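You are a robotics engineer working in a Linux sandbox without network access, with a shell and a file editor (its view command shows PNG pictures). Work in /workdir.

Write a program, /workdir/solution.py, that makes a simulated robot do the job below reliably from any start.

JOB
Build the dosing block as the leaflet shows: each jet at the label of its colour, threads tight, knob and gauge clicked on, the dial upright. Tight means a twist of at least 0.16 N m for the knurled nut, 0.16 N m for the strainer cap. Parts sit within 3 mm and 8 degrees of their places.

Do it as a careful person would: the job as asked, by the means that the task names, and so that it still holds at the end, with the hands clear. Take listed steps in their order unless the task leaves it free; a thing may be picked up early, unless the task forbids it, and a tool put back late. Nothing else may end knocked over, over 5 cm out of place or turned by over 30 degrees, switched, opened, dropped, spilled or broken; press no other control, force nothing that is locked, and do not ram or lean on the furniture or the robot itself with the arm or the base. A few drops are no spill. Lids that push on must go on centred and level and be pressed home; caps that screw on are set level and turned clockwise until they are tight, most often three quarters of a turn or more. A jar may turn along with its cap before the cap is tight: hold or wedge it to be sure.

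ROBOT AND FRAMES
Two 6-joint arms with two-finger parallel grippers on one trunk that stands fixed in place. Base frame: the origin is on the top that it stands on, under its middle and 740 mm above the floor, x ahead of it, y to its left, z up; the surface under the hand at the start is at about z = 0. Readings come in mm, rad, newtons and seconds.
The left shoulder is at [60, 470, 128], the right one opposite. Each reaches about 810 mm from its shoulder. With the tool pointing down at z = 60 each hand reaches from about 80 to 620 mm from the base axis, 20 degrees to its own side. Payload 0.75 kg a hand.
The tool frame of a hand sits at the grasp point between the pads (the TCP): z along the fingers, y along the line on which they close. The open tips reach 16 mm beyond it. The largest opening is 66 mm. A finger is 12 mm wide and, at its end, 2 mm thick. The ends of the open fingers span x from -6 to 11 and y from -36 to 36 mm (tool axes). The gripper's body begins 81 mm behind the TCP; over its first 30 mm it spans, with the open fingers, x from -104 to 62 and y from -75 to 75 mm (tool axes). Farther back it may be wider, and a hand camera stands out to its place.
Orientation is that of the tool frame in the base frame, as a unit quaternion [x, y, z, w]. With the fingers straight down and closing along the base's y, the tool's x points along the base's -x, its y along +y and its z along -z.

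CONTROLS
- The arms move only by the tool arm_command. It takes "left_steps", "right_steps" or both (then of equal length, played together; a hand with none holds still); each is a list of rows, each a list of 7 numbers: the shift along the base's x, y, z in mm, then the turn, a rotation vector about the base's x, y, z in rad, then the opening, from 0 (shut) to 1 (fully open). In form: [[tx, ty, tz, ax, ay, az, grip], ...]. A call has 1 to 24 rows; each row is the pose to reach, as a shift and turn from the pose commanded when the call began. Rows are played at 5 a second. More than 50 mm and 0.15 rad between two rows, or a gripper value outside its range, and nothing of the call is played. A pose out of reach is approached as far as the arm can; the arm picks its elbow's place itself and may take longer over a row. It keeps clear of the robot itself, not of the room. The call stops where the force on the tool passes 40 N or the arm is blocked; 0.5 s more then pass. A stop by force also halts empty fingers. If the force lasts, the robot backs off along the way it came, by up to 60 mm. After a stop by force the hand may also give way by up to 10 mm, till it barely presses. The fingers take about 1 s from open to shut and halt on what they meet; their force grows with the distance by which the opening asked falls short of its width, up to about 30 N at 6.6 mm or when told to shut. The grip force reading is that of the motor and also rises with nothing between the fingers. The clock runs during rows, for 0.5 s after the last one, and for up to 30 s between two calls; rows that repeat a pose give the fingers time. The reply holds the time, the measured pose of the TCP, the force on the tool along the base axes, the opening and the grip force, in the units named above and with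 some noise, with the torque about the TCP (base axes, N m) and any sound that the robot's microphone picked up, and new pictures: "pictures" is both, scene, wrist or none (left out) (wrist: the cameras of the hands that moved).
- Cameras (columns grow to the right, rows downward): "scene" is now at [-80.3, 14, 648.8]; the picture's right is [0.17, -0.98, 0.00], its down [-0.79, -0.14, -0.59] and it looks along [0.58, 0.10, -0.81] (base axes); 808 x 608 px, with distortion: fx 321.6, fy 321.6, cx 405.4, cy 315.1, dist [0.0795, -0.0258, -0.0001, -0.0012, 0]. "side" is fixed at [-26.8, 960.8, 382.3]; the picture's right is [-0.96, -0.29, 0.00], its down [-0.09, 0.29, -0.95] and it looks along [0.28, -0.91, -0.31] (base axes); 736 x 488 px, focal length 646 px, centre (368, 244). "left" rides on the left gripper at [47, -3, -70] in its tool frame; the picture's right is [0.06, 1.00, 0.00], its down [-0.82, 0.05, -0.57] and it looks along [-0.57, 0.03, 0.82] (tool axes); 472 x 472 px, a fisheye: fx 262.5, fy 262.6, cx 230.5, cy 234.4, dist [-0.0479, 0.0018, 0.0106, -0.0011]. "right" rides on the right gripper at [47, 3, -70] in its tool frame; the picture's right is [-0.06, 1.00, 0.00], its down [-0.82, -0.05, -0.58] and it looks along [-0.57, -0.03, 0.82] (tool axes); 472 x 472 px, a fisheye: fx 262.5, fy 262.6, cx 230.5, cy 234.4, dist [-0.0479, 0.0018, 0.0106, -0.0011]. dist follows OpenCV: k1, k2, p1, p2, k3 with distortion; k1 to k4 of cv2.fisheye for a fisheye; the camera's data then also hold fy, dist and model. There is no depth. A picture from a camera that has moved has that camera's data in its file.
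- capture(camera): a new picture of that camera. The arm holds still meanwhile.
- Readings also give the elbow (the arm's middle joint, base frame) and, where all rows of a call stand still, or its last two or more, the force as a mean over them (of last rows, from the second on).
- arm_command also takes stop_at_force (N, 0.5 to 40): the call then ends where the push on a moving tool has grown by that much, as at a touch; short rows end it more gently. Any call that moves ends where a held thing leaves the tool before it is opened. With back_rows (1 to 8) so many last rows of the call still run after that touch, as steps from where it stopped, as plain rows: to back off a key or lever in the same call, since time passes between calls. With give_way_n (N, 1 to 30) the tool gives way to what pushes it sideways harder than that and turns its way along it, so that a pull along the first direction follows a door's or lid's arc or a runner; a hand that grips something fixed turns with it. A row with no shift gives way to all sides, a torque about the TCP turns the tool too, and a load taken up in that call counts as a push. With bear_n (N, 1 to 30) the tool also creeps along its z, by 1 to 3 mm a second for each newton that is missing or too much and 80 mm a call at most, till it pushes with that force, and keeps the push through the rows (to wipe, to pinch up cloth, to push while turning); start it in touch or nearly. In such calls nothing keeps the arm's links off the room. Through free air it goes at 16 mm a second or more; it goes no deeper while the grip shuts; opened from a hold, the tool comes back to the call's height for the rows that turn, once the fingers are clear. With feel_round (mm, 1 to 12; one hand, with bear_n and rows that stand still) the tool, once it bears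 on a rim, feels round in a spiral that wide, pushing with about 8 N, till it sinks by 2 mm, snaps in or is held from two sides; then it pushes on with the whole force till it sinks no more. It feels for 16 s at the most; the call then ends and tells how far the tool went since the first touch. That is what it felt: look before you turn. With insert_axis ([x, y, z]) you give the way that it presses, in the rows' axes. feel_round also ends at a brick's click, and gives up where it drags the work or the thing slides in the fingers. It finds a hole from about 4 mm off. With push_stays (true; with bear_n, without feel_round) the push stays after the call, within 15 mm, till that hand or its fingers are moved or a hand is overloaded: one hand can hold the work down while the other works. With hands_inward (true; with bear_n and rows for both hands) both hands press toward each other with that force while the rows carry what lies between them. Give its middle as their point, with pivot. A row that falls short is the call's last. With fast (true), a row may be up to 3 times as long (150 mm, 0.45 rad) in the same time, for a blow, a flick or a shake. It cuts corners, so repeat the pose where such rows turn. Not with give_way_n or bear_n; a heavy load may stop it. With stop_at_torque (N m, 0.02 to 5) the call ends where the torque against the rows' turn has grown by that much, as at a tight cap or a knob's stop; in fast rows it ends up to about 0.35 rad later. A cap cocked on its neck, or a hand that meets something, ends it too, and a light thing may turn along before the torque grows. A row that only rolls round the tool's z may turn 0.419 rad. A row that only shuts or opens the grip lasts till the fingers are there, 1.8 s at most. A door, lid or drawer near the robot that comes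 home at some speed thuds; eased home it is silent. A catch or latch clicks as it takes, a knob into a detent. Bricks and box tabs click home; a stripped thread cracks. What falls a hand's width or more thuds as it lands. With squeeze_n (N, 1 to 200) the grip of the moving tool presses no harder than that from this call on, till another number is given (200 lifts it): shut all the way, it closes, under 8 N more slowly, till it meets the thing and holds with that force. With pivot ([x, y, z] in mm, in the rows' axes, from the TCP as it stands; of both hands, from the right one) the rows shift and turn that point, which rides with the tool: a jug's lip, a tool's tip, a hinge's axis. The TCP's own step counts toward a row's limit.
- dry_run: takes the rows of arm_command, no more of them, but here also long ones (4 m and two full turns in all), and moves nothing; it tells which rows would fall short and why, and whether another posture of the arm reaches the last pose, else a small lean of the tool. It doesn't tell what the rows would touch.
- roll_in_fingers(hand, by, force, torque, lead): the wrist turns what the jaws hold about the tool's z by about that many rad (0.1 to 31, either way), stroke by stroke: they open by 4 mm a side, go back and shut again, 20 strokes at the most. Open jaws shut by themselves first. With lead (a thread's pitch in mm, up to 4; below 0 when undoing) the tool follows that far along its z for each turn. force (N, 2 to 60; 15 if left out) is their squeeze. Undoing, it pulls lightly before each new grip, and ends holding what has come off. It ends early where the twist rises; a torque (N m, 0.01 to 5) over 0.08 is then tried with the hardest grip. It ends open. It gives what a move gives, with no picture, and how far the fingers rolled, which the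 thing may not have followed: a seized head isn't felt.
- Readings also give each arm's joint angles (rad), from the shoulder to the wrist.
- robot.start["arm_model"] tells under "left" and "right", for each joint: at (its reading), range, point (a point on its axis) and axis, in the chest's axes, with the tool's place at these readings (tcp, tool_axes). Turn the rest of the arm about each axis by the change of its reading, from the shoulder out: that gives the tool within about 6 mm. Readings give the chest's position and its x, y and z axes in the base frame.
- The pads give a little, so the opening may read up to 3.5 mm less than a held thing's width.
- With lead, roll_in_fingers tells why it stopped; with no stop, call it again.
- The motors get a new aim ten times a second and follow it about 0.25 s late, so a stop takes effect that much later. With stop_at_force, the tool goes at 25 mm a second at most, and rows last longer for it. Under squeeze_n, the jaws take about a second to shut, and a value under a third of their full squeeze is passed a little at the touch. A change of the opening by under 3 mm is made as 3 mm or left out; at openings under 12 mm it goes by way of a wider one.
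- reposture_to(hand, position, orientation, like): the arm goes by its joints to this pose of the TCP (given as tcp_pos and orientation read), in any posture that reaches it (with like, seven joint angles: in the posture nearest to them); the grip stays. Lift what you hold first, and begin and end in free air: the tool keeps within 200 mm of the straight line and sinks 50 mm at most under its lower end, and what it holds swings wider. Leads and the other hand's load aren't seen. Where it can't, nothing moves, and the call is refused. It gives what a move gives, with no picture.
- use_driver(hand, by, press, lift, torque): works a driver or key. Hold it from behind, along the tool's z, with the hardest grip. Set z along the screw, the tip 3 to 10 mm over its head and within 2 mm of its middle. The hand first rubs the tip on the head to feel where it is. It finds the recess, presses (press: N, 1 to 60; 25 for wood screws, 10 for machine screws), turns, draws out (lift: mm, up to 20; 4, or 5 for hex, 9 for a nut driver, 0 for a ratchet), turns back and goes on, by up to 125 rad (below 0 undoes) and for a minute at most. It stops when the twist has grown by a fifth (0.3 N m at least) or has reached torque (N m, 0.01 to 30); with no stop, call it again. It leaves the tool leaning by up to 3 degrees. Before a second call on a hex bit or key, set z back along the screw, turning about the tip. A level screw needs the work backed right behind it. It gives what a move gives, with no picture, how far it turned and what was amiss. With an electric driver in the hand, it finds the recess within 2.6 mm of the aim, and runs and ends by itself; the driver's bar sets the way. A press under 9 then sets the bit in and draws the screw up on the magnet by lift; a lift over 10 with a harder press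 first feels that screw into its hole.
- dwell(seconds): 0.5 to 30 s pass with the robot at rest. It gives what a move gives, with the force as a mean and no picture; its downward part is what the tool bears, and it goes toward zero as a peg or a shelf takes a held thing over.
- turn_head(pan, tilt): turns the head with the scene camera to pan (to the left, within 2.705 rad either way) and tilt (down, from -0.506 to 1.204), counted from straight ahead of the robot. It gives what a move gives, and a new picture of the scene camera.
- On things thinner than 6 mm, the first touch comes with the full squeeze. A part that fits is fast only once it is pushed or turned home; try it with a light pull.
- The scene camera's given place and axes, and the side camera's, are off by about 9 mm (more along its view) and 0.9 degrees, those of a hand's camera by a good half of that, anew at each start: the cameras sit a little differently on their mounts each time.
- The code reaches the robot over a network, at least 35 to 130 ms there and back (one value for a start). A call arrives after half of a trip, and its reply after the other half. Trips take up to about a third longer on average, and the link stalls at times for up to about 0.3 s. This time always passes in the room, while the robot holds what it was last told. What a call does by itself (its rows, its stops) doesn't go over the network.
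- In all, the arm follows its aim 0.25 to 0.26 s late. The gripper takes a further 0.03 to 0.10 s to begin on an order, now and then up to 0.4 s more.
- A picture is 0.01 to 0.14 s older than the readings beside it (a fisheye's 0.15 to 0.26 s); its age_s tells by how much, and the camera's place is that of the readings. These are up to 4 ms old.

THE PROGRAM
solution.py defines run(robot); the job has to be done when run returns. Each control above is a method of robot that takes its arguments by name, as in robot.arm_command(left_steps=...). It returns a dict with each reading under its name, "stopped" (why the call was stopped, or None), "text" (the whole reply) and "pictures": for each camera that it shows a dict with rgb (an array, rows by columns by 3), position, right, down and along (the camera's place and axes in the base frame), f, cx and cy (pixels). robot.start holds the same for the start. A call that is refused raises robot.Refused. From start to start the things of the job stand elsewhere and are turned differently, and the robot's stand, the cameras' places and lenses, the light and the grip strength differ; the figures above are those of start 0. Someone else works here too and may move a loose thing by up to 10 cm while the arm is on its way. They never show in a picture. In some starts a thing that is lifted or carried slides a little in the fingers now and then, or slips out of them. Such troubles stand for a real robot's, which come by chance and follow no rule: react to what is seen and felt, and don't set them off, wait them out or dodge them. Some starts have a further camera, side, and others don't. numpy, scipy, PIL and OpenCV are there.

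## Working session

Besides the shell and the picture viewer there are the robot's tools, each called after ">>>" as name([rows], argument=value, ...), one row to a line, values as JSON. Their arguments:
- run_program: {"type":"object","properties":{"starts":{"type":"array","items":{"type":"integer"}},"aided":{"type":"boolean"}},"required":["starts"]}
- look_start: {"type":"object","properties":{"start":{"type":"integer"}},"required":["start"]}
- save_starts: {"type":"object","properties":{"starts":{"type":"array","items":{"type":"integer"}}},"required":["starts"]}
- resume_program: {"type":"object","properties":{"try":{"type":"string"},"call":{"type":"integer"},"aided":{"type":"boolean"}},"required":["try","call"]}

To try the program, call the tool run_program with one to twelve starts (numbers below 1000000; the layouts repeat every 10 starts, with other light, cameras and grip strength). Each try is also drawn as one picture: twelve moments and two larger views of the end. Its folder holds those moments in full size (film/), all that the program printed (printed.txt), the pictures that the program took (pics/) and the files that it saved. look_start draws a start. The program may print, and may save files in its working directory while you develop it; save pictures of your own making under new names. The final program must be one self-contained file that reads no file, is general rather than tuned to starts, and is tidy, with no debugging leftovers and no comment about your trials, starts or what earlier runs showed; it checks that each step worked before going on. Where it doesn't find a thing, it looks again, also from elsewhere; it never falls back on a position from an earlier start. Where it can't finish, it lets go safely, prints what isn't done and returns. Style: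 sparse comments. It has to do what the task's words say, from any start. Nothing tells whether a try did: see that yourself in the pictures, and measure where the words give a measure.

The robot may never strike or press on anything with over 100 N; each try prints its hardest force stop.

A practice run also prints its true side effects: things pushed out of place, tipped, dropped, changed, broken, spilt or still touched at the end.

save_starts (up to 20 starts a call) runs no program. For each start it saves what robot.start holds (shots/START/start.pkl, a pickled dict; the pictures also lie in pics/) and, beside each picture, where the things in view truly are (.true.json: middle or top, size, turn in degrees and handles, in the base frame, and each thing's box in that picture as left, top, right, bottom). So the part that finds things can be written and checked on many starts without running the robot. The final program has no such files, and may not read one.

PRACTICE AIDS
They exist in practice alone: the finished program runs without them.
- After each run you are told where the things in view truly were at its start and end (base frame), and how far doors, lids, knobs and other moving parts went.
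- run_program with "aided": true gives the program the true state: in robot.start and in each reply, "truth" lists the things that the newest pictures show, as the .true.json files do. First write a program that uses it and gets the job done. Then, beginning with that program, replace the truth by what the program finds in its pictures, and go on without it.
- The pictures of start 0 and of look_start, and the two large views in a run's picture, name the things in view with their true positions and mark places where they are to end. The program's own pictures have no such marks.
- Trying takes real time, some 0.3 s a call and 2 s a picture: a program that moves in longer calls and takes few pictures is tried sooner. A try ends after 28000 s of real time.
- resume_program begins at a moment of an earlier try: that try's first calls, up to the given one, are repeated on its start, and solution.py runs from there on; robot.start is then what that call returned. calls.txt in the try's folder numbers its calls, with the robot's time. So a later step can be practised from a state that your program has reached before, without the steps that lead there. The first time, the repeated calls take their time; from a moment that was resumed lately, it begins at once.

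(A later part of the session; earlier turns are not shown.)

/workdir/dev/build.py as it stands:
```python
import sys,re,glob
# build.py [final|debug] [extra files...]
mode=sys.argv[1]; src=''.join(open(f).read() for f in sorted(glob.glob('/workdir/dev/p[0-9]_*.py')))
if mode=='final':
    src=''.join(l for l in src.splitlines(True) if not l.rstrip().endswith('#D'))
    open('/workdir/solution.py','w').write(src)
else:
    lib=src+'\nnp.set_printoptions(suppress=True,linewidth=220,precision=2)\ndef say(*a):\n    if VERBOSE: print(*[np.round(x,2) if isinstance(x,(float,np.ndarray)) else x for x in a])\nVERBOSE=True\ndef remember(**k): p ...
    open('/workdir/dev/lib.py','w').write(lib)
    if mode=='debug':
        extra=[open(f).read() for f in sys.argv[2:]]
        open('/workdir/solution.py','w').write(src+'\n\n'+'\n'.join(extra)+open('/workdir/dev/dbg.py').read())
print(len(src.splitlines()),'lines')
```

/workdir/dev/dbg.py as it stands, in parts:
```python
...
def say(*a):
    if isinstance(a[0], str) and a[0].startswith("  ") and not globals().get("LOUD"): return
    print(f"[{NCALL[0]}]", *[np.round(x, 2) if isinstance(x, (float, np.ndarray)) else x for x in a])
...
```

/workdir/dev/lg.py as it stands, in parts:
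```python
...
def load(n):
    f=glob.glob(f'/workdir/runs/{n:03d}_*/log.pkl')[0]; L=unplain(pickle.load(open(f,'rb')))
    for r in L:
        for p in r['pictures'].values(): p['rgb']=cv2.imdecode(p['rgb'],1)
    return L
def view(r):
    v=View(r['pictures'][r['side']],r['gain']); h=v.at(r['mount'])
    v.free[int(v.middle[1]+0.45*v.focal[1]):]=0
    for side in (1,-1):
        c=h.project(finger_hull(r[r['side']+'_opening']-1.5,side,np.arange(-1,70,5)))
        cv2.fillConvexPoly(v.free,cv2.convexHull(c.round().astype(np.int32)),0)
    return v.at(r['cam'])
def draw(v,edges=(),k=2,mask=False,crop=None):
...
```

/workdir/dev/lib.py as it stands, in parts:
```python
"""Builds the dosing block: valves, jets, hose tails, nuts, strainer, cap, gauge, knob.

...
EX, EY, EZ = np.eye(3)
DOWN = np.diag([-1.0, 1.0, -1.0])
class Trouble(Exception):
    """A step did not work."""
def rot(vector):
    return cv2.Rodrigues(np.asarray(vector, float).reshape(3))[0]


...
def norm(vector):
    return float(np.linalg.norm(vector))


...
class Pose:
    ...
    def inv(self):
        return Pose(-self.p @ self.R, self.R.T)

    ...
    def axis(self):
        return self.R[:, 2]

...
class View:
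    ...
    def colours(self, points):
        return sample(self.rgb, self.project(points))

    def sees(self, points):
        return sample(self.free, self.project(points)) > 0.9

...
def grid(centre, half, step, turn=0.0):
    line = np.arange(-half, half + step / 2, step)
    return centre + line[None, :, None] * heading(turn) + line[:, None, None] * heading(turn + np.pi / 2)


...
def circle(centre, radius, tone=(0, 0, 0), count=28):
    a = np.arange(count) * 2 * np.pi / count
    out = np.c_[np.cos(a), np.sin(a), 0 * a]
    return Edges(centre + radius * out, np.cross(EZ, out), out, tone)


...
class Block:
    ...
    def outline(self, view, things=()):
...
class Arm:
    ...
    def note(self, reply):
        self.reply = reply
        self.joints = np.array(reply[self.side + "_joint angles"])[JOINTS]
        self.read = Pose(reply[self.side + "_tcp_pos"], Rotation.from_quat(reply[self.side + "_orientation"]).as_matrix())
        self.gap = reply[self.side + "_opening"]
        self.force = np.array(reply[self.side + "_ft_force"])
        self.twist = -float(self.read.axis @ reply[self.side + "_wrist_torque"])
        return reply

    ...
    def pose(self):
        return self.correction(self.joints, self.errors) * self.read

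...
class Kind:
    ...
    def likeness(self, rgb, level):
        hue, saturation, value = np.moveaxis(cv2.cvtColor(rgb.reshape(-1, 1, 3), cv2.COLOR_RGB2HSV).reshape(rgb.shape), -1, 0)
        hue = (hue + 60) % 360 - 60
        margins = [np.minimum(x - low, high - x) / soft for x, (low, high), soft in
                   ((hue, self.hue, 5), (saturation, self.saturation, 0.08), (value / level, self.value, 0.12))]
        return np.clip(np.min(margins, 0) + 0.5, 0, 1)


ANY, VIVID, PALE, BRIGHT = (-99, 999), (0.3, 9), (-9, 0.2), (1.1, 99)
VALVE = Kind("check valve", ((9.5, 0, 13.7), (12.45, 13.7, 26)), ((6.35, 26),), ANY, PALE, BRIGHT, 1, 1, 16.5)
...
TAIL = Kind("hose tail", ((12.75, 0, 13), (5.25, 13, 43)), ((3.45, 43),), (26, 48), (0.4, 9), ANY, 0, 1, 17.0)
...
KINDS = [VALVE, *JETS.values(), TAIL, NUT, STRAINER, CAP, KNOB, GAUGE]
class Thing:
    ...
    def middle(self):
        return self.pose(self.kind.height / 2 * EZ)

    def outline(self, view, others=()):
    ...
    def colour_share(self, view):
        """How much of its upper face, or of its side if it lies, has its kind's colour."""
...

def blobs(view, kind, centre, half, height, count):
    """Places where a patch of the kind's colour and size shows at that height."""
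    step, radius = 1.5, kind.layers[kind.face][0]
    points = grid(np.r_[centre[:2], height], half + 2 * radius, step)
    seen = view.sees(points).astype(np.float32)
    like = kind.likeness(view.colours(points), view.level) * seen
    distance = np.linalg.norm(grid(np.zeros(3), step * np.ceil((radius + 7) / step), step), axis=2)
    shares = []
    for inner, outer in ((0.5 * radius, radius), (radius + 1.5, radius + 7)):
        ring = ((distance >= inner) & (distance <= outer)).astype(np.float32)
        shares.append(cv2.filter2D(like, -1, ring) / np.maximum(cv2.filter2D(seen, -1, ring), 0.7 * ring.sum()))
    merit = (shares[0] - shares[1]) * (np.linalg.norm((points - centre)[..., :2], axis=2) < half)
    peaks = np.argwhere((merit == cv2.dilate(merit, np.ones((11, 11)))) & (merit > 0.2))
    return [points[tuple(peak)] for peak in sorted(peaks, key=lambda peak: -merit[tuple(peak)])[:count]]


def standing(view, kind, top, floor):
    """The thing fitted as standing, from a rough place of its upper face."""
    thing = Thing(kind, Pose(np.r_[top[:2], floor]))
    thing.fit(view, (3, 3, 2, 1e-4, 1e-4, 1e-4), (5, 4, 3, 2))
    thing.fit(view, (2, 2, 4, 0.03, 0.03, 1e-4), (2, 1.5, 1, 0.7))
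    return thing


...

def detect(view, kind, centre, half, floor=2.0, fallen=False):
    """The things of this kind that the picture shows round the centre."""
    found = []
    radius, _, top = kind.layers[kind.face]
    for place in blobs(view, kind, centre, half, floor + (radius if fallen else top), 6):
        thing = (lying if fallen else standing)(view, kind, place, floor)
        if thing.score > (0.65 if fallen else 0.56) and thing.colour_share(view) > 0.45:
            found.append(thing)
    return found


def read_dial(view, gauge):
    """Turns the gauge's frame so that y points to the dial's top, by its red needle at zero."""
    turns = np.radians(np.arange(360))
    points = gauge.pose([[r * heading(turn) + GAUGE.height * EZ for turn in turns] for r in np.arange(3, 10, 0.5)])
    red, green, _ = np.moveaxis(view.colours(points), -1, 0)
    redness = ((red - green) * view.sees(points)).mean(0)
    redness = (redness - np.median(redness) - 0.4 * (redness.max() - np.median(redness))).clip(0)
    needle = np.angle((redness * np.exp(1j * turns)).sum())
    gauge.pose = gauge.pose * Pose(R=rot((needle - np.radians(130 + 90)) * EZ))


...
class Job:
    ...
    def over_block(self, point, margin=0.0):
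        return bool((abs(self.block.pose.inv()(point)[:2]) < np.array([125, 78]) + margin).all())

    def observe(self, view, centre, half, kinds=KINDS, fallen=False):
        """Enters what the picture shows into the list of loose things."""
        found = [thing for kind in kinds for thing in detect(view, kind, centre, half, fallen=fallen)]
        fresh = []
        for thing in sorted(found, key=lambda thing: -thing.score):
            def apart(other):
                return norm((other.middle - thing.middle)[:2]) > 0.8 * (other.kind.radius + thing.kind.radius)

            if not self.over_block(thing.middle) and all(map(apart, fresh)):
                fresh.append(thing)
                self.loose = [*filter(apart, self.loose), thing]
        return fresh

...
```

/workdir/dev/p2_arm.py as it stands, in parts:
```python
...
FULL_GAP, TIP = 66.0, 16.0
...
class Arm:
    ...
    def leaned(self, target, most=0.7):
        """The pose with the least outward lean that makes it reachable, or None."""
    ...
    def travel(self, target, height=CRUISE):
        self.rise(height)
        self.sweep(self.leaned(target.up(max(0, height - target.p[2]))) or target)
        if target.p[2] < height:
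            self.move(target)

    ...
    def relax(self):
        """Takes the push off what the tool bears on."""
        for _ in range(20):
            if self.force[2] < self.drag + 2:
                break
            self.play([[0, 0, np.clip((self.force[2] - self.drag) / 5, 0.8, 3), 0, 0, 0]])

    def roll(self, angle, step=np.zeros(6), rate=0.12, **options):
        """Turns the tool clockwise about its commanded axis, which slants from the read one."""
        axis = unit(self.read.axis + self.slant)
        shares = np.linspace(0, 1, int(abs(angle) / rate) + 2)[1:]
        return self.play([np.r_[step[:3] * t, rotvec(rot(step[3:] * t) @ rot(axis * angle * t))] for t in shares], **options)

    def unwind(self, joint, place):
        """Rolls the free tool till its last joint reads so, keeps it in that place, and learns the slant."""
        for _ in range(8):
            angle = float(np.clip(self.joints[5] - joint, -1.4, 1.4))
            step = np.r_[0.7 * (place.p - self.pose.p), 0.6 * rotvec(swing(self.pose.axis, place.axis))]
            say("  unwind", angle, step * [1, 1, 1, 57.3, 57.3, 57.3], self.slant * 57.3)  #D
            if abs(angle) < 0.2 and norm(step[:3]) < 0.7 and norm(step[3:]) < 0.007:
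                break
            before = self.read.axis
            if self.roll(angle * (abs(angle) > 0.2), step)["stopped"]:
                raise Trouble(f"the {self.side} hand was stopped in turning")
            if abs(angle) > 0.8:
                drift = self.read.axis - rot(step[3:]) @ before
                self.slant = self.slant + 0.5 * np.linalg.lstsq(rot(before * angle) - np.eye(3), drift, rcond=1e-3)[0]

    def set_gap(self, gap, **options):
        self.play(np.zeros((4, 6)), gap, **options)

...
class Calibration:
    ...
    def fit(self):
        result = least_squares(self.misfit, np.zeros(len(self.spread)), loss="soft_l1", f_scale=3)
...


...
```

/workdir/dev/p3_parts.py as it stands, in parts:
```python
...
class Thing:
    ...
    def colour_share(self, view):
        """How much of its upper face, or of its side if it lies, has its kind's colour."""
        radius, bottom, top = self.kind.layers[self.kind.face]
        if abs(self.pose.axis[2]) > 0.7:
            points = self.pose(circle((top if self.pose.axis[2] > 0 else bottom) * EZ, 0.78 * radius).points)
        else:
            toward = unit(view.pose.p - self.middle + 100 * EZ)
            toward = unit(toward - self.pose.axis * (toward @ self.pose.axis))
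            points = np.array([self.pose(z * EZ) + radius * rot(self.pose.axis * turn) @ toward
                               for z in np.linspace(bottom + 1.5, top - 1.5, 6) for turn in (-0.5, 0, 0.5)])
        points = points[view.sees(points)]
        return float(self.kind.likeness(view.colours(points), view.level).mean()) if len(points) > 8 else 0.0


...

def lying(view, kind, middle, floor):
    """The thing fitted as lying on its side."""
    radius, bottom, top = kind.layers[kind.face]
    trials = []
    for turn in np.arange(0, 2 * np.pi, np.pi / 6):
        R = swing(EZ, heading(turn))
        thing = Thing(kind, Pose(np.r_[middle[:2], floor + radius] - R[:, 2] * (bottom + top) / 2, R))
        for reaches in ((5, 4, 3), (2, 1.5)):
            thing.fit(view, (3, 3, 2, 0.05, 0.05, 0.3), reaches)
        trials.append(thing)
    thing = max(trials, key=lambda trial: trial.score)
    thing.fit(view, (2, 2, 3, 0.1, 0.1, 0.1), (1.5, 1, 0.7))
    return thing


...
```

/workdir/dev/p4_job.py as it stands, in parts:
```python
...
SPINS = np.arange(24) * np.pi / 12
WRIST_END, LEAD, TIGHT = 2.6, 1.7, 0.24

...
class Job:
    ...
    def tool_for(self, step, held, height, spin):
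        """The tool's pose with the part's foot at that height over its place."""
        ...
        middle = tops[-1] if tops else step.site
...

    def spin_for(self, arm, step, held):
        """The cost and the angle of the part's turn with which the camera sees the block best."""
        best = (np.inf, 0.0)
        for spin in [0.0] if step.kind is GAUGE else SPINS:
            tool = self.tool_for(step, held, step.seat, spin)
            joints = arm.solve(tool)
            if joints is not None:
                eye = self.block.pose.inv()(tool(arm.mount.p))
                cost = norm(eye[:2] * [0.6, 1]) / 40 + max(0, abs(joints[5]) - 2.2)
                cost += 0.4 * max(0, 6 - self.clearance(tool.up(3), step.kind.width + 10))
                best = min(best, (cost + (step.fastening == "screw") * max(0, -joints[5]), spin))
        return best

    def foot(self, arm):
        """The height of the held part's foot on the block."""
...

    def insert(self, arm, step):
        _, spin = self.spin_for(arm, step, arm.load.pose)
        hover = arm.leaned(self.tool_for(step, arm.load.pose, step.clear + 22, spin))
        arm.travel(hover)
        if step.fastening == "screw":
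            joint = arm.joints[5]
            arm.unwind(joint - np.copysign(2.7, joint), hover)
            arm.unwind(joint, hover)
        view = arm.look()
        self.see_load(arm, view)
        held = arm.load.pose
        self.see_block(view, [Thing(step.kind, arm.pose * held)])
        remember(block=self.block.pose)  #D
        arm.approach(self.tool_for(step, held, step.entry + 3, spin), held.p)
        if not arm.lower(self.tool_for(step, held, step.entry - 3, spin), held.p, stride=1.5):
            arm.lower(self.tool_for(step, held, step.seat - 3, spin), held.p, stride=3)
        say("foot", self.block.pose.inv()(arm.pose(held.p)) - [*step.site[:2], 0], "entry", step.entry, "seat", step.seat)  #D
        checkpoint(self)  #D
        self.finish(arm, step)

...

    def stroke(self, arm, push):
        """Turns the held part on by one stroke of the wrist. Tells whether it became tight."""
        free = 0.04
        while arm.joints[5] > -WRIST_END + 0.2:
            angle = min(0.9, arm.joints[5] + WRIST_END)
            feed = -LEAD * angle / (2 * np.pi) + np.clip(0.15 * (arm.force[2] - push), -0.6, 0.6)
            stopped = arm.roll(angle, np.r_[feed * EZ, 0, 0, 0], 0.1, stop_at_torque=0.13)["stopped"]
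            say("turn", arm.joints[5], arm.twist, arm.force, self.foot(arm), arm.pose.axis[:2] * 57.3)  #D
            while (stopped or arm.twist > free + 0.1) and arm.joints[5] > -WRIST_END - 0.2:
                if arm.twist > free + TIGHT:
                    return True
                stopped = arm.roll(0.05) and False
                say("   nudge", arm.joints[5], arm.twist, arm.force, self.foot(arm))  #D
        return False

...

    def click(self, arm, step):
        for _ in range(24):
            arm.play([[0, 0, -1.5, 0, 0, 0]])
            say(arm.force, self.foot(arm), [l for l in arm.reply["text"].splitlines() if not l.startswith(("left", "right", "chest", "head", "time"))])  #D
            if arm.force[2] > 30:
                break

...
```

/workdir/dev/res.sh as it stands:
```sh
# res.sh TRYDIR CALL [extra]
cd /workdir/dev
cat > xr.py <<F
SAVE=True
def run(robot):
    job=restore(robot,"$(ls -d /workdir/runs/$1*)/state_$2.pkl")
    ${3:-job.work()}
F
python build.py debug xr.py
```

View /tmp/a.png

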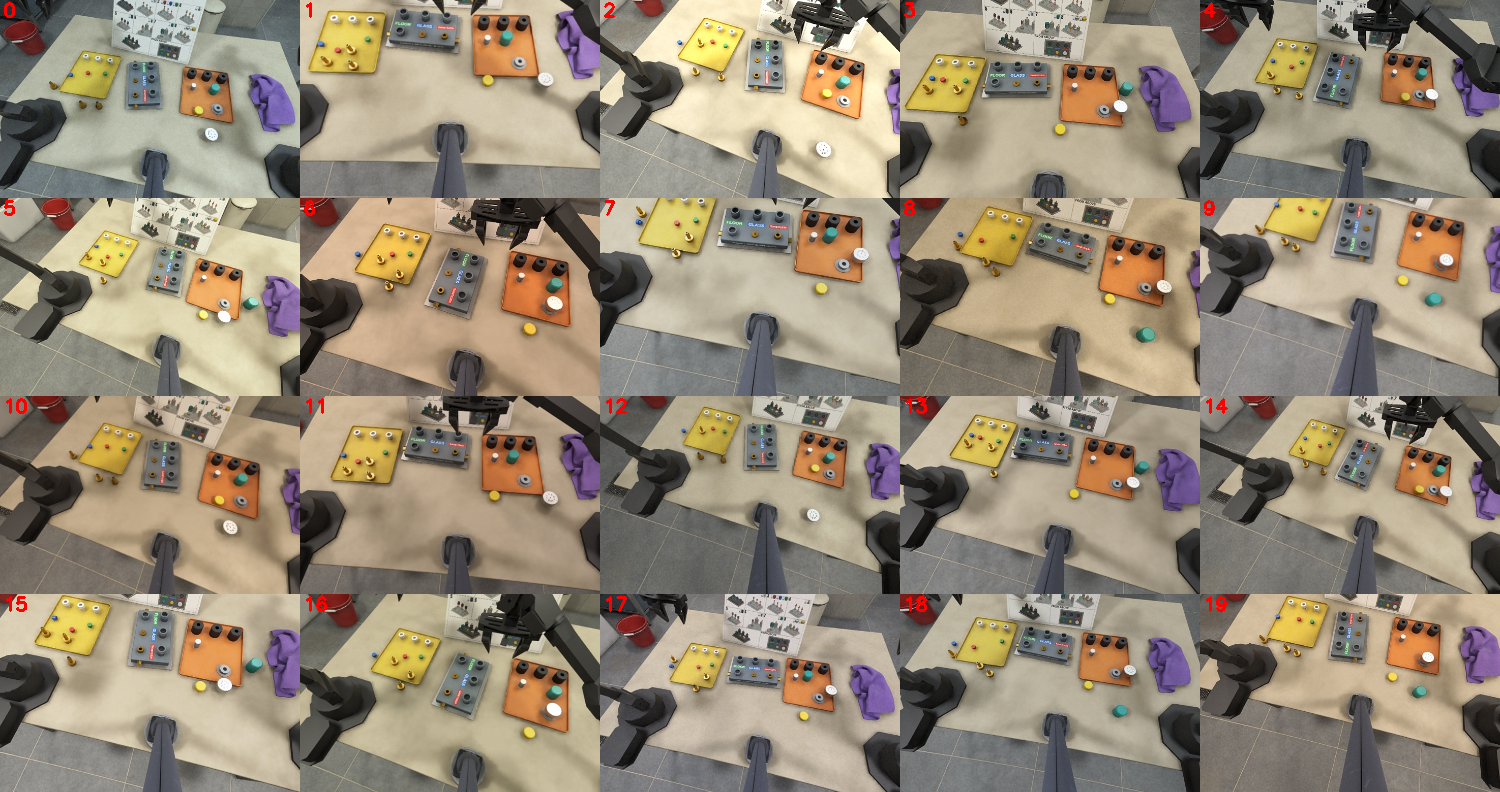

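```bash
cd /workdir/dev; python - <<'E'
s=open('p3_parts.py').read()
a=s.index("def blobs("); b=s.index("def standing(")
s=s[:a]+'''def blobs(view, kind, points, count):
    """The points of a grid at which a round or distinct patch of the kind's colour and size shows."""
    step, radius = norm(points[0, 1] - points[0, 0]), kind.layers[kind.face][0]
    seen, rgb = view.sees(points).astype(np.float32), view.colours(points)
    offsets = grid(np.zeros(3), step * np.ceil((radius + 7) / step), step) @ [1, 1j, 0]

    def mean(values, inner, outer, weight=1.0):
        ring = ((abs(offsets) >= inner) & (abs(offsets) <= outer)).astype(np.float32)
        return cv2.filter2D(values * seen, -1, ring * weight) / np.maximum(cv2.filter2D(seen, -1, ring), 0.7 * ring.sum())

    like = kind.likeness(rgb, view.level)
    dy, dx = np.gradient(np.log(rgb + 20), axis=(0, 1))
    slope, phase = ((dx + 1j * dy) ** 2).sum(-1), np.exp(2j * np.angle(offsets))
    slope /= abs(slope) + 0.003
    roundness = sum(mean(part(slope), radius - 1.2, radius + 1.2, part(phase)) for part in (np.real, np.imag))
    merit = mean(like, 0.5 * radius, radius) * (roundness + 0.5) - 0.5 * mean(like, radius + 1.5, radius + 7)
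    return merit


'''+s[b:]
s=s.replace('''def blobs(view, kind, points, count):
    """The points of a grid at which a round or distinct patch of the kind's colour and size shows."""''','''def patches(view, kind, points):
    """How much a round or distinct patch of the kind's colour and size shows at each point of a grid."""''')
s=s.replace('''    merit = mean(like, 0.5 * radius, radius) * (roundness + 0.5) - 0.5 * mean(like, radius + 1.5, radius + 7)
    return merit
''','''    return mean(like, 0.5 * radius, radius) * (roundness + 0.5) - 0.5 * mean(like, radius + 1.5, radius + 7)
''')
a=s.index("def detect("); b=s.index("def read_dial(")
s=s[:a]+'''def detect(view, kind, centre, half, floor, allowed, fallen=False):
    """The things of this kind that the picture shows round the centre, where it is allowed."""
    found = []
    radius, _, top = kind.layers[kind.face]
    points = grid(np.r_[centre[:2], floor + (radius if fallen else top)], half + 2 * radius, 1.5)
    merit = patches(view, kind, points)
    peaks = (merit == cv2.dilate(merit, np.ones((11, 11)))) & (merit > 0.22)
    places = [p for p in points[peaks][np.argsort(-merit[peaks])] if norm((p - centre)[:2]) < half and allowed(p)]
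    for place in places[:6]:
        thing = (lying if fallen else standing)(view, kind, place, floor)
        if thing.score > (0.65 if fallen else 0.56) and thing.colour_share(view) > 0.45:
            found.append(thing)
    return found


'''+s[b:]
s=s.replace("(-9, 0.2), (1.1, 99)","(-9, 0.2), (1.0, 99)")
open('p3_parts.py','w').write(s)
s=open('p4_job.py').read()
s=s.replace("detect(view, kind, centre, half, fallen=fallen)]","detect(view, kind, centre, half, 2.0, lambda p: not self.over_block(p), fallen)]")
s=s.replace("if not self.over_block(thing.middle) and all(map(apart, fresh)):","if all(map(apart, fresh)):")
open('p4_job.py','w').write(s)
E
python build.py lib
cat > ev.py <<'E'
from lg import *
import time,collections
import lib; lib.VERBOSE=False
good=collections.defaultdict(list); bad=[]; miss=[]
t0=time.time(); n=0
for run_ in map(int,sys.argv[1:]):
    L=load(run_)
    for r in L:
        if 'cam' not in r or r[r['side']+'_opening']<60: continue
        v=view(r); n+=1
        T=[(t['name'].replace('pressure ',''),np.array(t['centre'],float),t.get('tilt',0)) for t in r['truth']]
        b=[t for t in r['truth'] if t['name']=='dosing block']
        if b: B=Pose(np.array(b[0]['centre'])*[1,1,0],rot(np.radians(b[0]['yaw']+90)*EZ))
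        try: ok=lambda p,B=B:(abs(B.inv()(p)[:2])>[125,78]).any()
        except NameError: ok=lambda p:True
        c=v.pose.p*[1,1,0]; half=min(200,v.pose.p[2])
        for k in KINDS:
            F=detect(v,k,c,half,2.0,ok)
            for f in F:
                if any(nm==k.name and norm((p-f.middle)[:2])<16 for nm,p,_ in T): good[k.name].append(round(f.score,2))
                else: bad.append((run_,r['n'],k.name,f.middle.round().tolist(),round(f.score,2),[nm for nm,p,_ in T if norm((p-f.middle)[:2])<25]))
            for nm,p,tl in T:
                if nm==k.name and ok(p) and norm((p-c)[:2])<half-15 and v.sees(p+circle(0*EZ,k.radius+10).points).all() and not any(norm((p-f.middle)[:2])<16 for f in F): miss.append((run_,r['n'],nm,p.tolist(),tl))
print(n,'views',(time.time()-t0)/n,'s each')
for k,g in good.items(): print(k,len(g),np.percentile(g,[0,10,50]))
print('BAD',len(bad)); [print(b) for b in bad[:25]]
print('MISS',len(miss)); [print(b) for b in miss[:25]]
E
python ev.py 13 17
```

```text
1226 lines
26 views 0.8399322308026828 s each
red jet 3 [0.84 0.86 0.95]
green jet 1 [0.93 0.93 0.93]
blue jet 2 [0.93 0.93 0.94]
hose tail 4 [0.75 0.75 0.77]
knurled nut 11 [0.72 0.8  0.85]
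mesh strainer 6 [0.77 0.78 0.85]
gauge 4 [0.7 0.7 0.7]
strainer cap 3 [0.87 0.87 0.88]
flow knob 1 [0.8 0.8 0.8]
BAD 21
(13, 195, 'green jet', [408.0, 128.0, 9.0], 0.64, [])
(13, 234, 'red jet', [203.0, 75.0, 10.0], 0.67, [])
(13, 234, 'red jet', [214.0, 78.0, 9.0], 0.61, [])
(13, 264, 'red jet', [202.0, 79.0, 8.0], 0.59, [])
(13, 264, 'hose tail', [214.0, 129.0, 24.0], 0.63, [])
(13, 306, 'green jet', [408.0, 128.0, 8.0], 0.73, [])
(13, 340, 'red jet', [201.0, 75.0, 10.0], 0.57, [])
(13, 340, 'red jet', [235.0, 83.0, 10.0], 0.57, [])
(13, 340, 'red jet', [216.0, 79.0, 11.0], 0.57, [])
(13, 340, 'green jet', [395.0, 122.0, 10.0], 0.57, [])
(13, 375, 'red jet', [204.0, 79.0, 8.0], 0.57, [])
(13, 375, 'red jet', [234.0, 86.0, 8.0], 0.66, [])
(13, 375, 'red jet', [218.0, 82.0, 9.0], 0.57, [])
(13, 375, 'hose tail', [215.0, 130.0, 23.0], 0.69, [])
(13, 381, 'red jet', [408.0, -97.0, 3.0], 0.57, ['knurled nut'])
(13, 413, 'gauge', [126.0, -181.0, 23.0], 0.75, [])
(17, 509, 'green jet', [398.0, 134.0, 10.0], 0.57, [])
(17, 645, 'red jet', [235.0, 92.0, 10.0], 0.59, [])
(17, 645, 'green jet', [395.0, 131.0, 9.0], 0.62, [])
(17, 779, 'red jet', [211.0, 87.0, 8.0], 0.57, [])
(17, 779, 'red jet', [223.0, 89.0, 10.0], 0.62, [])
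MISS 2
(13, 200, 'hose tail', [223.0, 487.0, 22.0], 0)
(13, 269, 'hose tail', [170.0, 262.0, 22.0], 0)
```

```bash
cd /workdir/dev; sed -i "s/b\[0\]\['yaw'\]+90/b[0]['yaw']/" ev.py; python - <<'E'
from lg import *
L=load(13); ims=[]
for n,p in ((200,[223,487,22.]),(269,[170,262,22.])):
    r=[r for r in L if r['n']==n][0]; v=view(r); p=np.array(p)
    pts=grid(np.r_[p[:2],15],45,1.5); m=patches(v,TAIL,pts); at=np.unravel_index(m[15:-15,15:-15].argmax(),m[15:-15,15:-15].shape); q=pts[15:-15,15:-15][at]
    t=standing(v,TAIL,q,2); print(m[15:-15,15:-15].max(),q,t.score,t.pose.p,t.colour_share(v),v.pose.p)
    ims.append(draw(v,[t.outline(v)],4,True,(p,60)))
cv2.imwrite('/tmp/a.png',np.hstack(ims)[...,::-1])
E
```

```text
0.4908559 [212.5 484.   15. ] 0.794392523364486 [210.99 488.71  -0.4 ] 0.335768461227417 [231.61 440.04 149.92]
0.6955482 [156.5 269.5  15. ] 0.41284403669724773 [157.81 267.88  -2.29] 0.9218491911888123 [125.54 367.66 170.62]
```

View /tmp/a.png

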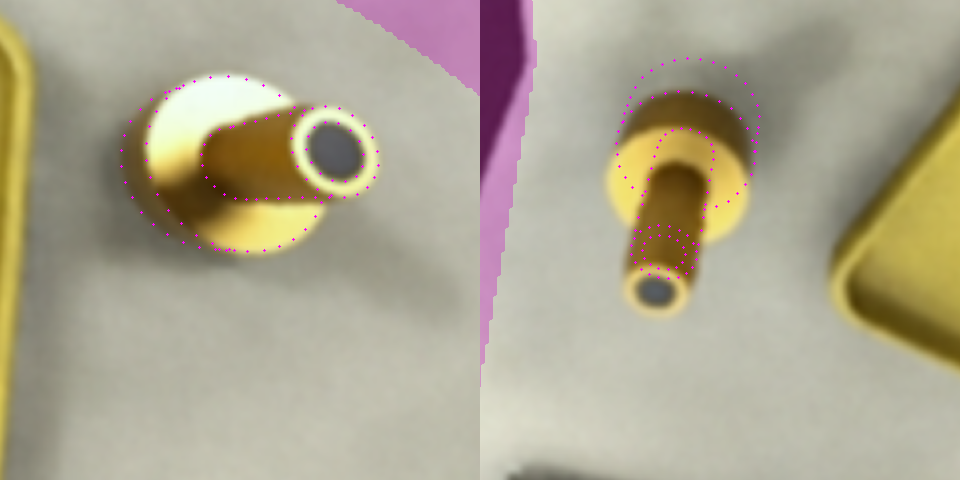

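```bash
cd /workdir/dev; python - <<'E'
s=open('p3_parts.py').read()
a=s.index("def standing("); b=s.index("def lying(")
s=s[:a]+'''def standing(view, kind, place, floor):
    """The thing fitted as standing, from the rough place of one end of its coloured layer."""
    _, bottom, top = kind.layers[kind.face]
    ray, trials = (place - view.pose.p) / (place - view.pose.p)[2], []
    for sink in (0, (top - bottom) / 2, top - bottom):
        thing = Thing(kind, Pose(np.r_[(place - sink * ray)[:2], floor]))
        thing.fit(view, (3, 3, 2, 1e-4, 1e-4, 1e-4), (5, 4, 3, 2))
        thing.fit(view, (2, 2, 4, 0.03, 0.03, 1e-4), (2, 1.5, 1, 0.7))
        trials.append(thing)
        if not 0.3 < thing.score < 0.68:
            break
    return max(trials, key=lambda trial: trial.score)


'''+s[b:]
s=s.replace('''        points = points[view.sees(points)]
        return float(self.kind.likeness(view.colours(points), view.level).mean()) if len(points) > 8 else 0.0''','''        rgb = view.colours(points[view.sees(points)]) if view.sees(points).sum() > 8 else np.zeros((1, 3), np.float32)
        glare = 0.4 * (self.kind is TAIL) * (rgb.min(1) > view.level)
        return float(np.maximum(self.kind.likeness(rgb, view.level), glare).mean())''')
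s=s.replace("thing.colour_share(view) > 0.45","thing.colour_share(view) > 0.42")
open('p3_parts.py','w').write(s)

s=open('p4_job.py').read()
s=s.replace('''        hover = arm.leaned(self.tool_for(step, arm.load.pose, step.clear + 22, spin))
        arm.travel(hover)
        if step.fastening == "screw":
            joint = arm.joints[5]
            arm.unwind(joint - np.copysign(2.7, joint), hover)
            arm.unwind(joint, hover)
''','''        arm.travel(arm.leaned(self.tool_for(step, arm.load.pose, step.clear + 22, spin)))
''')
s=s.replace('(step.fastening == "screw") * max(0, -joints[5])','(step.fastening == "screw") * max(0, joints[5] - 0.8)')
a=s.index("    def stroke("); b=s.index("    def click(")
s=s[:a]+'''    def stroke(self, arm, push, twists):
        """Turns the held part on by one stroke of the wrist. Tells whether it became tight."""
        while arm.joints[5] > 0.2 - WRIST_END:
            angle, free = min(0.9, arm.joints[5] + WRIST_END), np.median(twists)
            feed = -LEAD * angle / (2 * np.pi) + np.clip(0.15 * (arm.force[2] - push), -0.6, 0.6)
            nudges = 3 * bool(arm.roll(angle, np.r_[feed * EZ, 0, 0, 0], stop_at_torque=0.14)["stopped"])
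            say(" turn", arm.joints[5], arm.twist, arm.force, self.foot(arm), arm.pose.axis[:2] * 57.3)  #D
            twists.append(arm.twist)
            while (nudges > 0 or arm.twist > free + 0.1) and arm.joints[5] > -0.25 - WRIST_END:
                before, nudges = arm.twist, nudges - 1
                arm.roll(0.04)
                say(" nudge", arm.joints[5], arm.twist, arm.force, self.foot(arm))  #D
                if min(before, arm.twist) > free + TIGHT:
                    return True
        return False

    def screw(self, arm, step):
        twists = []
        for count in range(9):
            part = arm.pose * arm.load.pose
            place = Pose(arm.pose.p, self.block.pose.R @ DOWN)
            if not count:
                arm.relax()
                place.p = part(step.kind.tips * EZ) + TIP * EZ
            arm.set_gap(step.kind.width + 13)
            arm.unwind(WRIST_END, place)
            twists.append(max(0.03, abs(arm.twist)))
            arm.load.pose = arm.pose.inv() * part
            arm.set_gap(0)
            if self.stroke(arm, 1.5 if count else 5.0, twists):
                arm.roll(-0.08)
                return
        raise Trouble(f"the {step.kind.name} does not get tight")

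'''+s[b:]
s=s.replace("WRIST_END, LEAD, TIGHT = 2.6, 1.7, 0.24","WRIST_END, LEAD, TIGHT = 2.55, 1.7, 0.2")
open('p4_job.py','w').write(s)
s=open('p2_arm.py').read()
s=s.replace("if abs(angle) < 0.2 and norm(step[:3]) < 0.7 and norm(step[3:]) < 0.007:","if abs(angle) < 0.2 and norm(step[:3] * [1, 1, 0.5]) < 0.8 and norm(step[3:]) < 0.008:")
open('p2_arm.py','w').write(s)
E
sed -i 's/a\[0\].startswith("  ") and not globals().get("LOUD")/len(a[0]) - len(a[0].lstrip()) > globals().get("LOUD", 0)/' dbg.py
python build.py lib; python ev.py 13 17; bash res.sh 017 779 "globals()['LOUD']=1
    job.work()"
```

```text
1235 lines
26 views 0.8774585448778592 s each
red jet 3 [0.84 0.86 0.95]
green jet 1 [0.93 0.93 0.93]
blue jet 2 [0.93 0.93 0.94]
hose tail 6 [0.75 0.76 0.78]
knurled nut 11 [0.72 0.8  0.85]
mesh strainer 6 [0.77 0.78 0.85]
gauge 4 [0.7 0.7 0.7]
strainer cap 3 [0.87 0.87 0.88]
flow knob 1 [0.8 0.8 0.8]
BAD 4
(13, 381, 'red jet', [408.0, -97.0, 3.0], 0.57, ['knurled nut'])
(13, 413, 'knurled nut', [214.0, 23.0, 21.0], 0.56, [])
(13, 413, 'gauge', [126.0, -181.0, 23.0], 0.75, [])
(17, 412, 'knurled nut', [214.0, 23.0, 22.0], 0.58, [])
MISS 0
1235 lines
```

>>> resume_program(try="017_start0", call=404, aided=true)

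```text
start 0: the program ran to its end; ended at 573 s after 25 calls; force stops 1, the hardest at 40 N; side effects: dose nut0 is still touched; dose strainer is still touched; picture: runs/018_start0/film.png
truly, at the start (base frame, mm): dosing block middle [315.0, 106.0, 30.0], turned -166.0 degrees; check valve middle [405.0, 417.0, 17.0], turned -90.0 degrees; green jet middle [330.0, 293.0, 13.0], turned -90.0 degrees; hose tail middle [223.0, 487.0, 22.0], turned 121.0 degrees; check valve middle [405.0, 355.0, 17.0], turned -90.0 degrees; blue jet middle [292.0, 442.0, 13.0], turned 66.0 degrees; hose tail middle [161.0, 328.0, 22.0], turned 124.0 degrees; check valve middle [405.0, 293.0, 17.0], turned -90.0 degrees; red jet middle [318.0, 372.0, 13.0], turned 178.0 degrees; hose tail middle [170.0, 262.0, 22.0], turned 39.0 degrees; mesh strainer middle [330.0, -115.0, 24.0], turned -90.0 degrees; knurled nut middle [405.0, -107.0, 23.0], turned -90.0 degrees; knurled nut middle [405.0, -175.0, 23.0], turned -90.0 degrees; knurled nut middle [405.0, -243.0, 23.0], turned -90.0 degrees; strainer cap middle [337.0, -205.0, 26.0], turned -4.0 degrees; flow knob middle [227.0, -142.0, 15.0], turned 34.0 degrees
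truly, at the end (base frame, mm): dosing block middle [315.0, 106.0, 30.0], turned -166.0 degrees; check valve middle [397.0, 88.0, 59.0], turned -92.0 degrees; hose tail middle [322.0, 71.0, 94.0], turned 46.0 degrees; check valve middle [251.0, 53.0, 59.0], turned 166.0 degrees; hose tail middle [397.0, 88.0, 94.0], turned 154.0 degrees; check valve middle [323.0, 71.0, 59.0], turned -133.0 degrees; hose tail middle [252.0, 54.0, 94.0], turned -16.0 degrees; mesh strainer middle [143.0, -81.0, 58.0], turned -77.0 degrees; knurled nut middle [150.0, -68.0, 19.0], turned -60.0 degrees; knurled nut middle [405.0, -175.0, 23.0], turned -90.0 degrees; knurled nut middle [405.0, -243.0, 23.0], turned -90.0 degrees; strainer cap middle [337.0, -205.0, 26.0], turned -4.0 degrees; flow knob middle [227.0, -142.0, 15.0], turned 34.0 degrees; pressure gauge middle [136.0, -183.0, 19.0], turned -173.0 degrees; gauge holder middle [255.0, -220.0, 12.0], turned -90.0 degrees; orange parts tray middle [330.0, -175.0, 6.0], turned -90.0 degrees
[779] checkpoint 12
[787] seen mesh strainer [ 323.96 -113.12    5.33] 1.04 0.8 -0.0
[794] gripped 18.5 [ 2.61  0.41 38.2 ]
[795] spot [142.5 -82.5   1. ] -1.25
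[799] held [0.85, 0.81] [ 2.54  0.05 39.29] moved [-0.07  0.05  1.09  0.14 -2.97 -0.  ] axis [  3.7    0.14 -57.18]
[804] STOPPED stopped in row 1 (right hand): the force on the tool passed its limit at 40 N (the readings are from after the stop); the commanded pose is now the measured one
Traceback (most recent call last):
  File "solution.py", line 1300, in run
    try: _run(Spy(robot))
         ~~~~^^^^^^^^^^^^
  File "solution.py", line 1242, in run
    job.work()
    ~~~~~~~~^^
  File "solution.py", line 1229, in work
    self.fetch(arm, step)
    ~~~~~~~~~~^^^^^^^^^^^
  File "solution.py", line 1117, in fetch
    self.put_down(other, self.free_spot(self.arms, np.array([200.0, 0, 0])))
    ~~~~~~~~~~~~~^^^^^^^^^^^^^^^^^^^^^^^^^^^^^^^^^^^^^^^^^^^^^^^^^^^^^^^^^^^
  File "solution.py", line 1106, in put_down
    arm.approach(goal.up(8) * held.inv(), held.p)
    ~~~~~~~~~~~~^^^^^^^^^^^^^^^^^^^^^^^^^^^^^^^^^
  File "solution.py", line 552, in approach
    self.move(self.pose.plus(error * [0.9, 0.9, 0.65, 0.7, 0.7, 0.7]), 14)
    ~~~~~~~~~^^^^^^^^^^^^^^^^^^^^^^^^^^^^^^^^^^^^^^^^^^^^^^^^^^^^^^^^^^^^^
  File "solution.py", line 497, in move
    raise Trouble(f"the {self.side} arm was stopped on its way")
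<run_path>.Trouble: the right arm was stopped on its way
calls 804 real 21 cpu 2 sim 572.6
```

```bash
cd /workdir; sed -n '777,781p' runs/017_start0/calls.txt; wc -l runs/017_start0/calls.txt
```

```text
777 1194.1 s arm_command
778 1195.6 s arm_command
779 1196.6 s arm_command
780 1198.1 s arm_command
781 1201.9 s arm_command
817 runs/017_start0/calls.txt
```

>>> resume_program(try="017_start0", call=779, aided=true)

```text
start 0: the program ran to its end; ended at 1710 s after 379 calls; force stops 0; side effects: none; picture: runs/019_start0/film.png
truly, at the start (base frame, mm): dosing block middle [315.0, 106.0, 30.0], turned -166.0 degrees; check valve middle [405.0, 417.0, 17.0], turned -90.0 degrees; green jet middle [330.0, 293.0, 13.0], turned -90.0 degrees; hose tail middle [223.0, 487.0, 22.0], turned 121.0 degrees; check valve middle [405.0, 355.0, 17.0], turned -90.0 degrees; blue jet middle [292.0, 442.0, 13.0], turned 66.0 degrees; hose tail middle [161.0, 328.0, 22.0], turned 124.0 degrees; check valve middle [405.0, 293.0, 17.0], turned -90.0 degrees; red jet middle [318.0, 372.0, 13.0], turned 178.0 degrees; hose tail middle [170.0, 262.0, 22.0], turned 39.0 degrees; mesh strainer middle [330.0, -115.0, 24.0], turned -90.0 degrees; knurled nut middle [405.0, -107.0, 23.0], turned -90.0 degrees; knurled nut middle [405.0, -175.0, 23.0], turned -90.0 degrees; knurled nut middle [405.0, -243.0, 23.0], turned -90.0 degrees; strainer cap middle [337.0, -205.0, 26.0], turned -4.0 degrees; flow knob middle [227.0, -142.0, 15.0], turned 34.0 degrees
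truly, at the end (base frame, mm): dosing block middle [315.0, 106.0, 30.0], turned -166.0 degrees; check valve middle [396.0, 89.0, 59.0], turned -92.0 degrees; hose tail middle [323.0, 70.0, 94.0], turned 47.0 degrees; check valve middle [251.0, 53.0, 59.0], turned 166.0 degrees; hose tail middle [396.0, 90.0, 94.0], turned 154.0 degrees; check valve middle [324.0, 71.0, 59.0], turned -133.0 degrees; hose tail middle [252.0, 53.0, 94.0], turned -15.0 degrees; mesh strainer middle [379.0, 158.0, 58.0], turned 58.0 degrees; knurled nut middle [397.0, 89.0, 72.0], turned 26.0 degrees; knurled nut middle [251.0, 53.0, 71.0], turned -67.0 degrees; knurled nut middle [324.0, 71.0, 71.0], turned -20.0 degrees; strainer cap middle [379.0, 159.0, 64.0], turned 116.0 degrees; flow knob middle [307.0, 141.0, 49.0], turned -80.0 degrees; pressure gauge middle [234.0, 123.0, 54.0], turned -166.0 degrees; purple face cloth middle [347.0, -433.0, 18.0], its own corners [[353.0, -424.0, 3.0], [462.0, -379.0, 3.0], [301.0, -505.0, 3.0], [203.0, -389.0, 4.0]], 34% lying open; yellow parts tray middle [330.0, 355.0, 6.0], turned -90.0 degrees
0.72 179.07
[1017] seen gauge [142.51 -65.7    2.86] 0.7 0.64 -179.61
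[1029] gripped 44.6 [ 3.43 -0.42 35.82]
[1034] held [0.86, 0.84] [ 3.6  -0.12 35.08] moved [ 0.17 -0.12 -0.74 -0.05  0.69  1.98] axis [ -1.25  -0.08 -57.29]
[1034] block 0.96 0.62 [-0.3  -0.62  0.1 ] [ 0.13  0.07 -0.02]
[1034] block 0.97 0.62 [-0.07  0.05  0.21] [0.08 0.02 0.04]
[1044] foot [-1.06 -0.04 37.06] entry 45.6 seat 33.0
[1044] checkpoint 14
[1045] [-0.1  2.3 12.7] 36.95 []
[1046] [-0.1  4.1 18.4] 36.64 []
[1047] [-1.1  4.2 19.1] 36.6 []
[1048] [-2.3  7.8 19.1] 35.7 ['heard: snap']
[1049] [-1.8  7.8 21.9] 35.69 []
[1050] [-2.5  8.5 25.3] 35.69 []
[1051] [-3.7  9.4 27.1] 35.59 []
[1052] [-2.9  9.3 31.4] 35.43 []
[1063] block 0.68 0.74 [ 0.31 -0.15  0.04] [ 0.03 -0.21  0.06]
[1063] block 0.68 0.74 [ 0.01 -0.    0.01] [ 0.02 -0.04  0.02]
[1063] PLACED gauge 0.67 [-0.73  0.02  3.24] [0.14 0.44 1.54]
[1063] checkpoint 15
[1070] seen flow knob [ 221.24 -142.29    6.28] 0.66 0.82 0.0
[1076] seen flow knob [ 221.54 -141.98    6.25] 0.35 0.86 0.0
[1083] gripped 32.7 [ 4.17  0.63 22.75]
[1084] spot [142.5 -70.    1. ] -1.27
[1088] held [0.77, 0.64] [ 3.51 -0.15 22.44] moved [-0.66 -0.15 -0.31  0.18 -0.02  0.  ] axis [ -0.04   0.18 -57.3 ]
[1100] put down [142.78 -70.84   1.47] [ 0.11  0.25 57.3 ]
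[1107] seen flow knob [139.68 -68.53   2.89] 0.72 0.9 -0.0
[1111] gripped 33.0 [ 2.27 -0.2  23.13]
[1117] held [0.84, 0.83] [ 2.49  0.06 21.47] moved [ 0.23  0.06 -1.66  0.05  0.43  0.  ] axis [  0.66   0.05 -57.3 ]
[1117] block 0.98 0.89 [-0.57  0.11 -0.61] [ 0.04  0.35 -0.02]
[1117] block 0.98 0.89 [-0.03  0.01  0.02] [ 0.04  0.01 -0.  ]
[1129] foot [-0.04  0.66 40.7 ] entry 50.6 seat 38.6
[1129] checkpoint 15
[1130] [-0.7 -1.5 15.2] 40.65 []
[1131] [-3.8  5.1 17.1] 40.55 []
[1132] [-5.   4.9 19.5] 40.55 []
[1133] [-5.   5.3 21.5] 40.45 []
[1134] [-5.   5.5 22.2] 39.24 ['heard: snap']
[1135] [-5.4  5.6 23.3] 39.02 []
[1136] [-6.3  6.8 23.3] 37.91 []
[1137] [-5.1  5.4 22.8] 36.87 []
[1138] [-5.4  6.8 23.4] 36.26 []
[1139] [-6.7  6.9 23.4] 35.55 []
[1140] [-5.9  6.7 24.3] 34.04 []
[1141] [-7.3  7.1 24.5] 33.03 []
[1142] [-5.6  6.1 24.2] 30.73 []
[1143] [-5.   4.  22.8] 28.82 []
[1144] [-7.   6.7 25.2] 28.4 []
[1145] [-6.6  5.9 24.4] 28.18 []
[1146] [-6.9  7.3 30.3] 27.78 []
[1156] block 0.8 0.89 [-0.05  0.53  0.14] [0.33 0.06 0.01]
[1156] block 0.8 0.89 [-0.01  0.04 -0.05] [ 0.07 -0.01 -0.  ]
[1156] PLACED flow knob 0.67 [0.31 0.3  1.38] [ 0.24 -0.53 -0.  ]
calls 1158 real 425 cpu 14 sim 1709.7
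```

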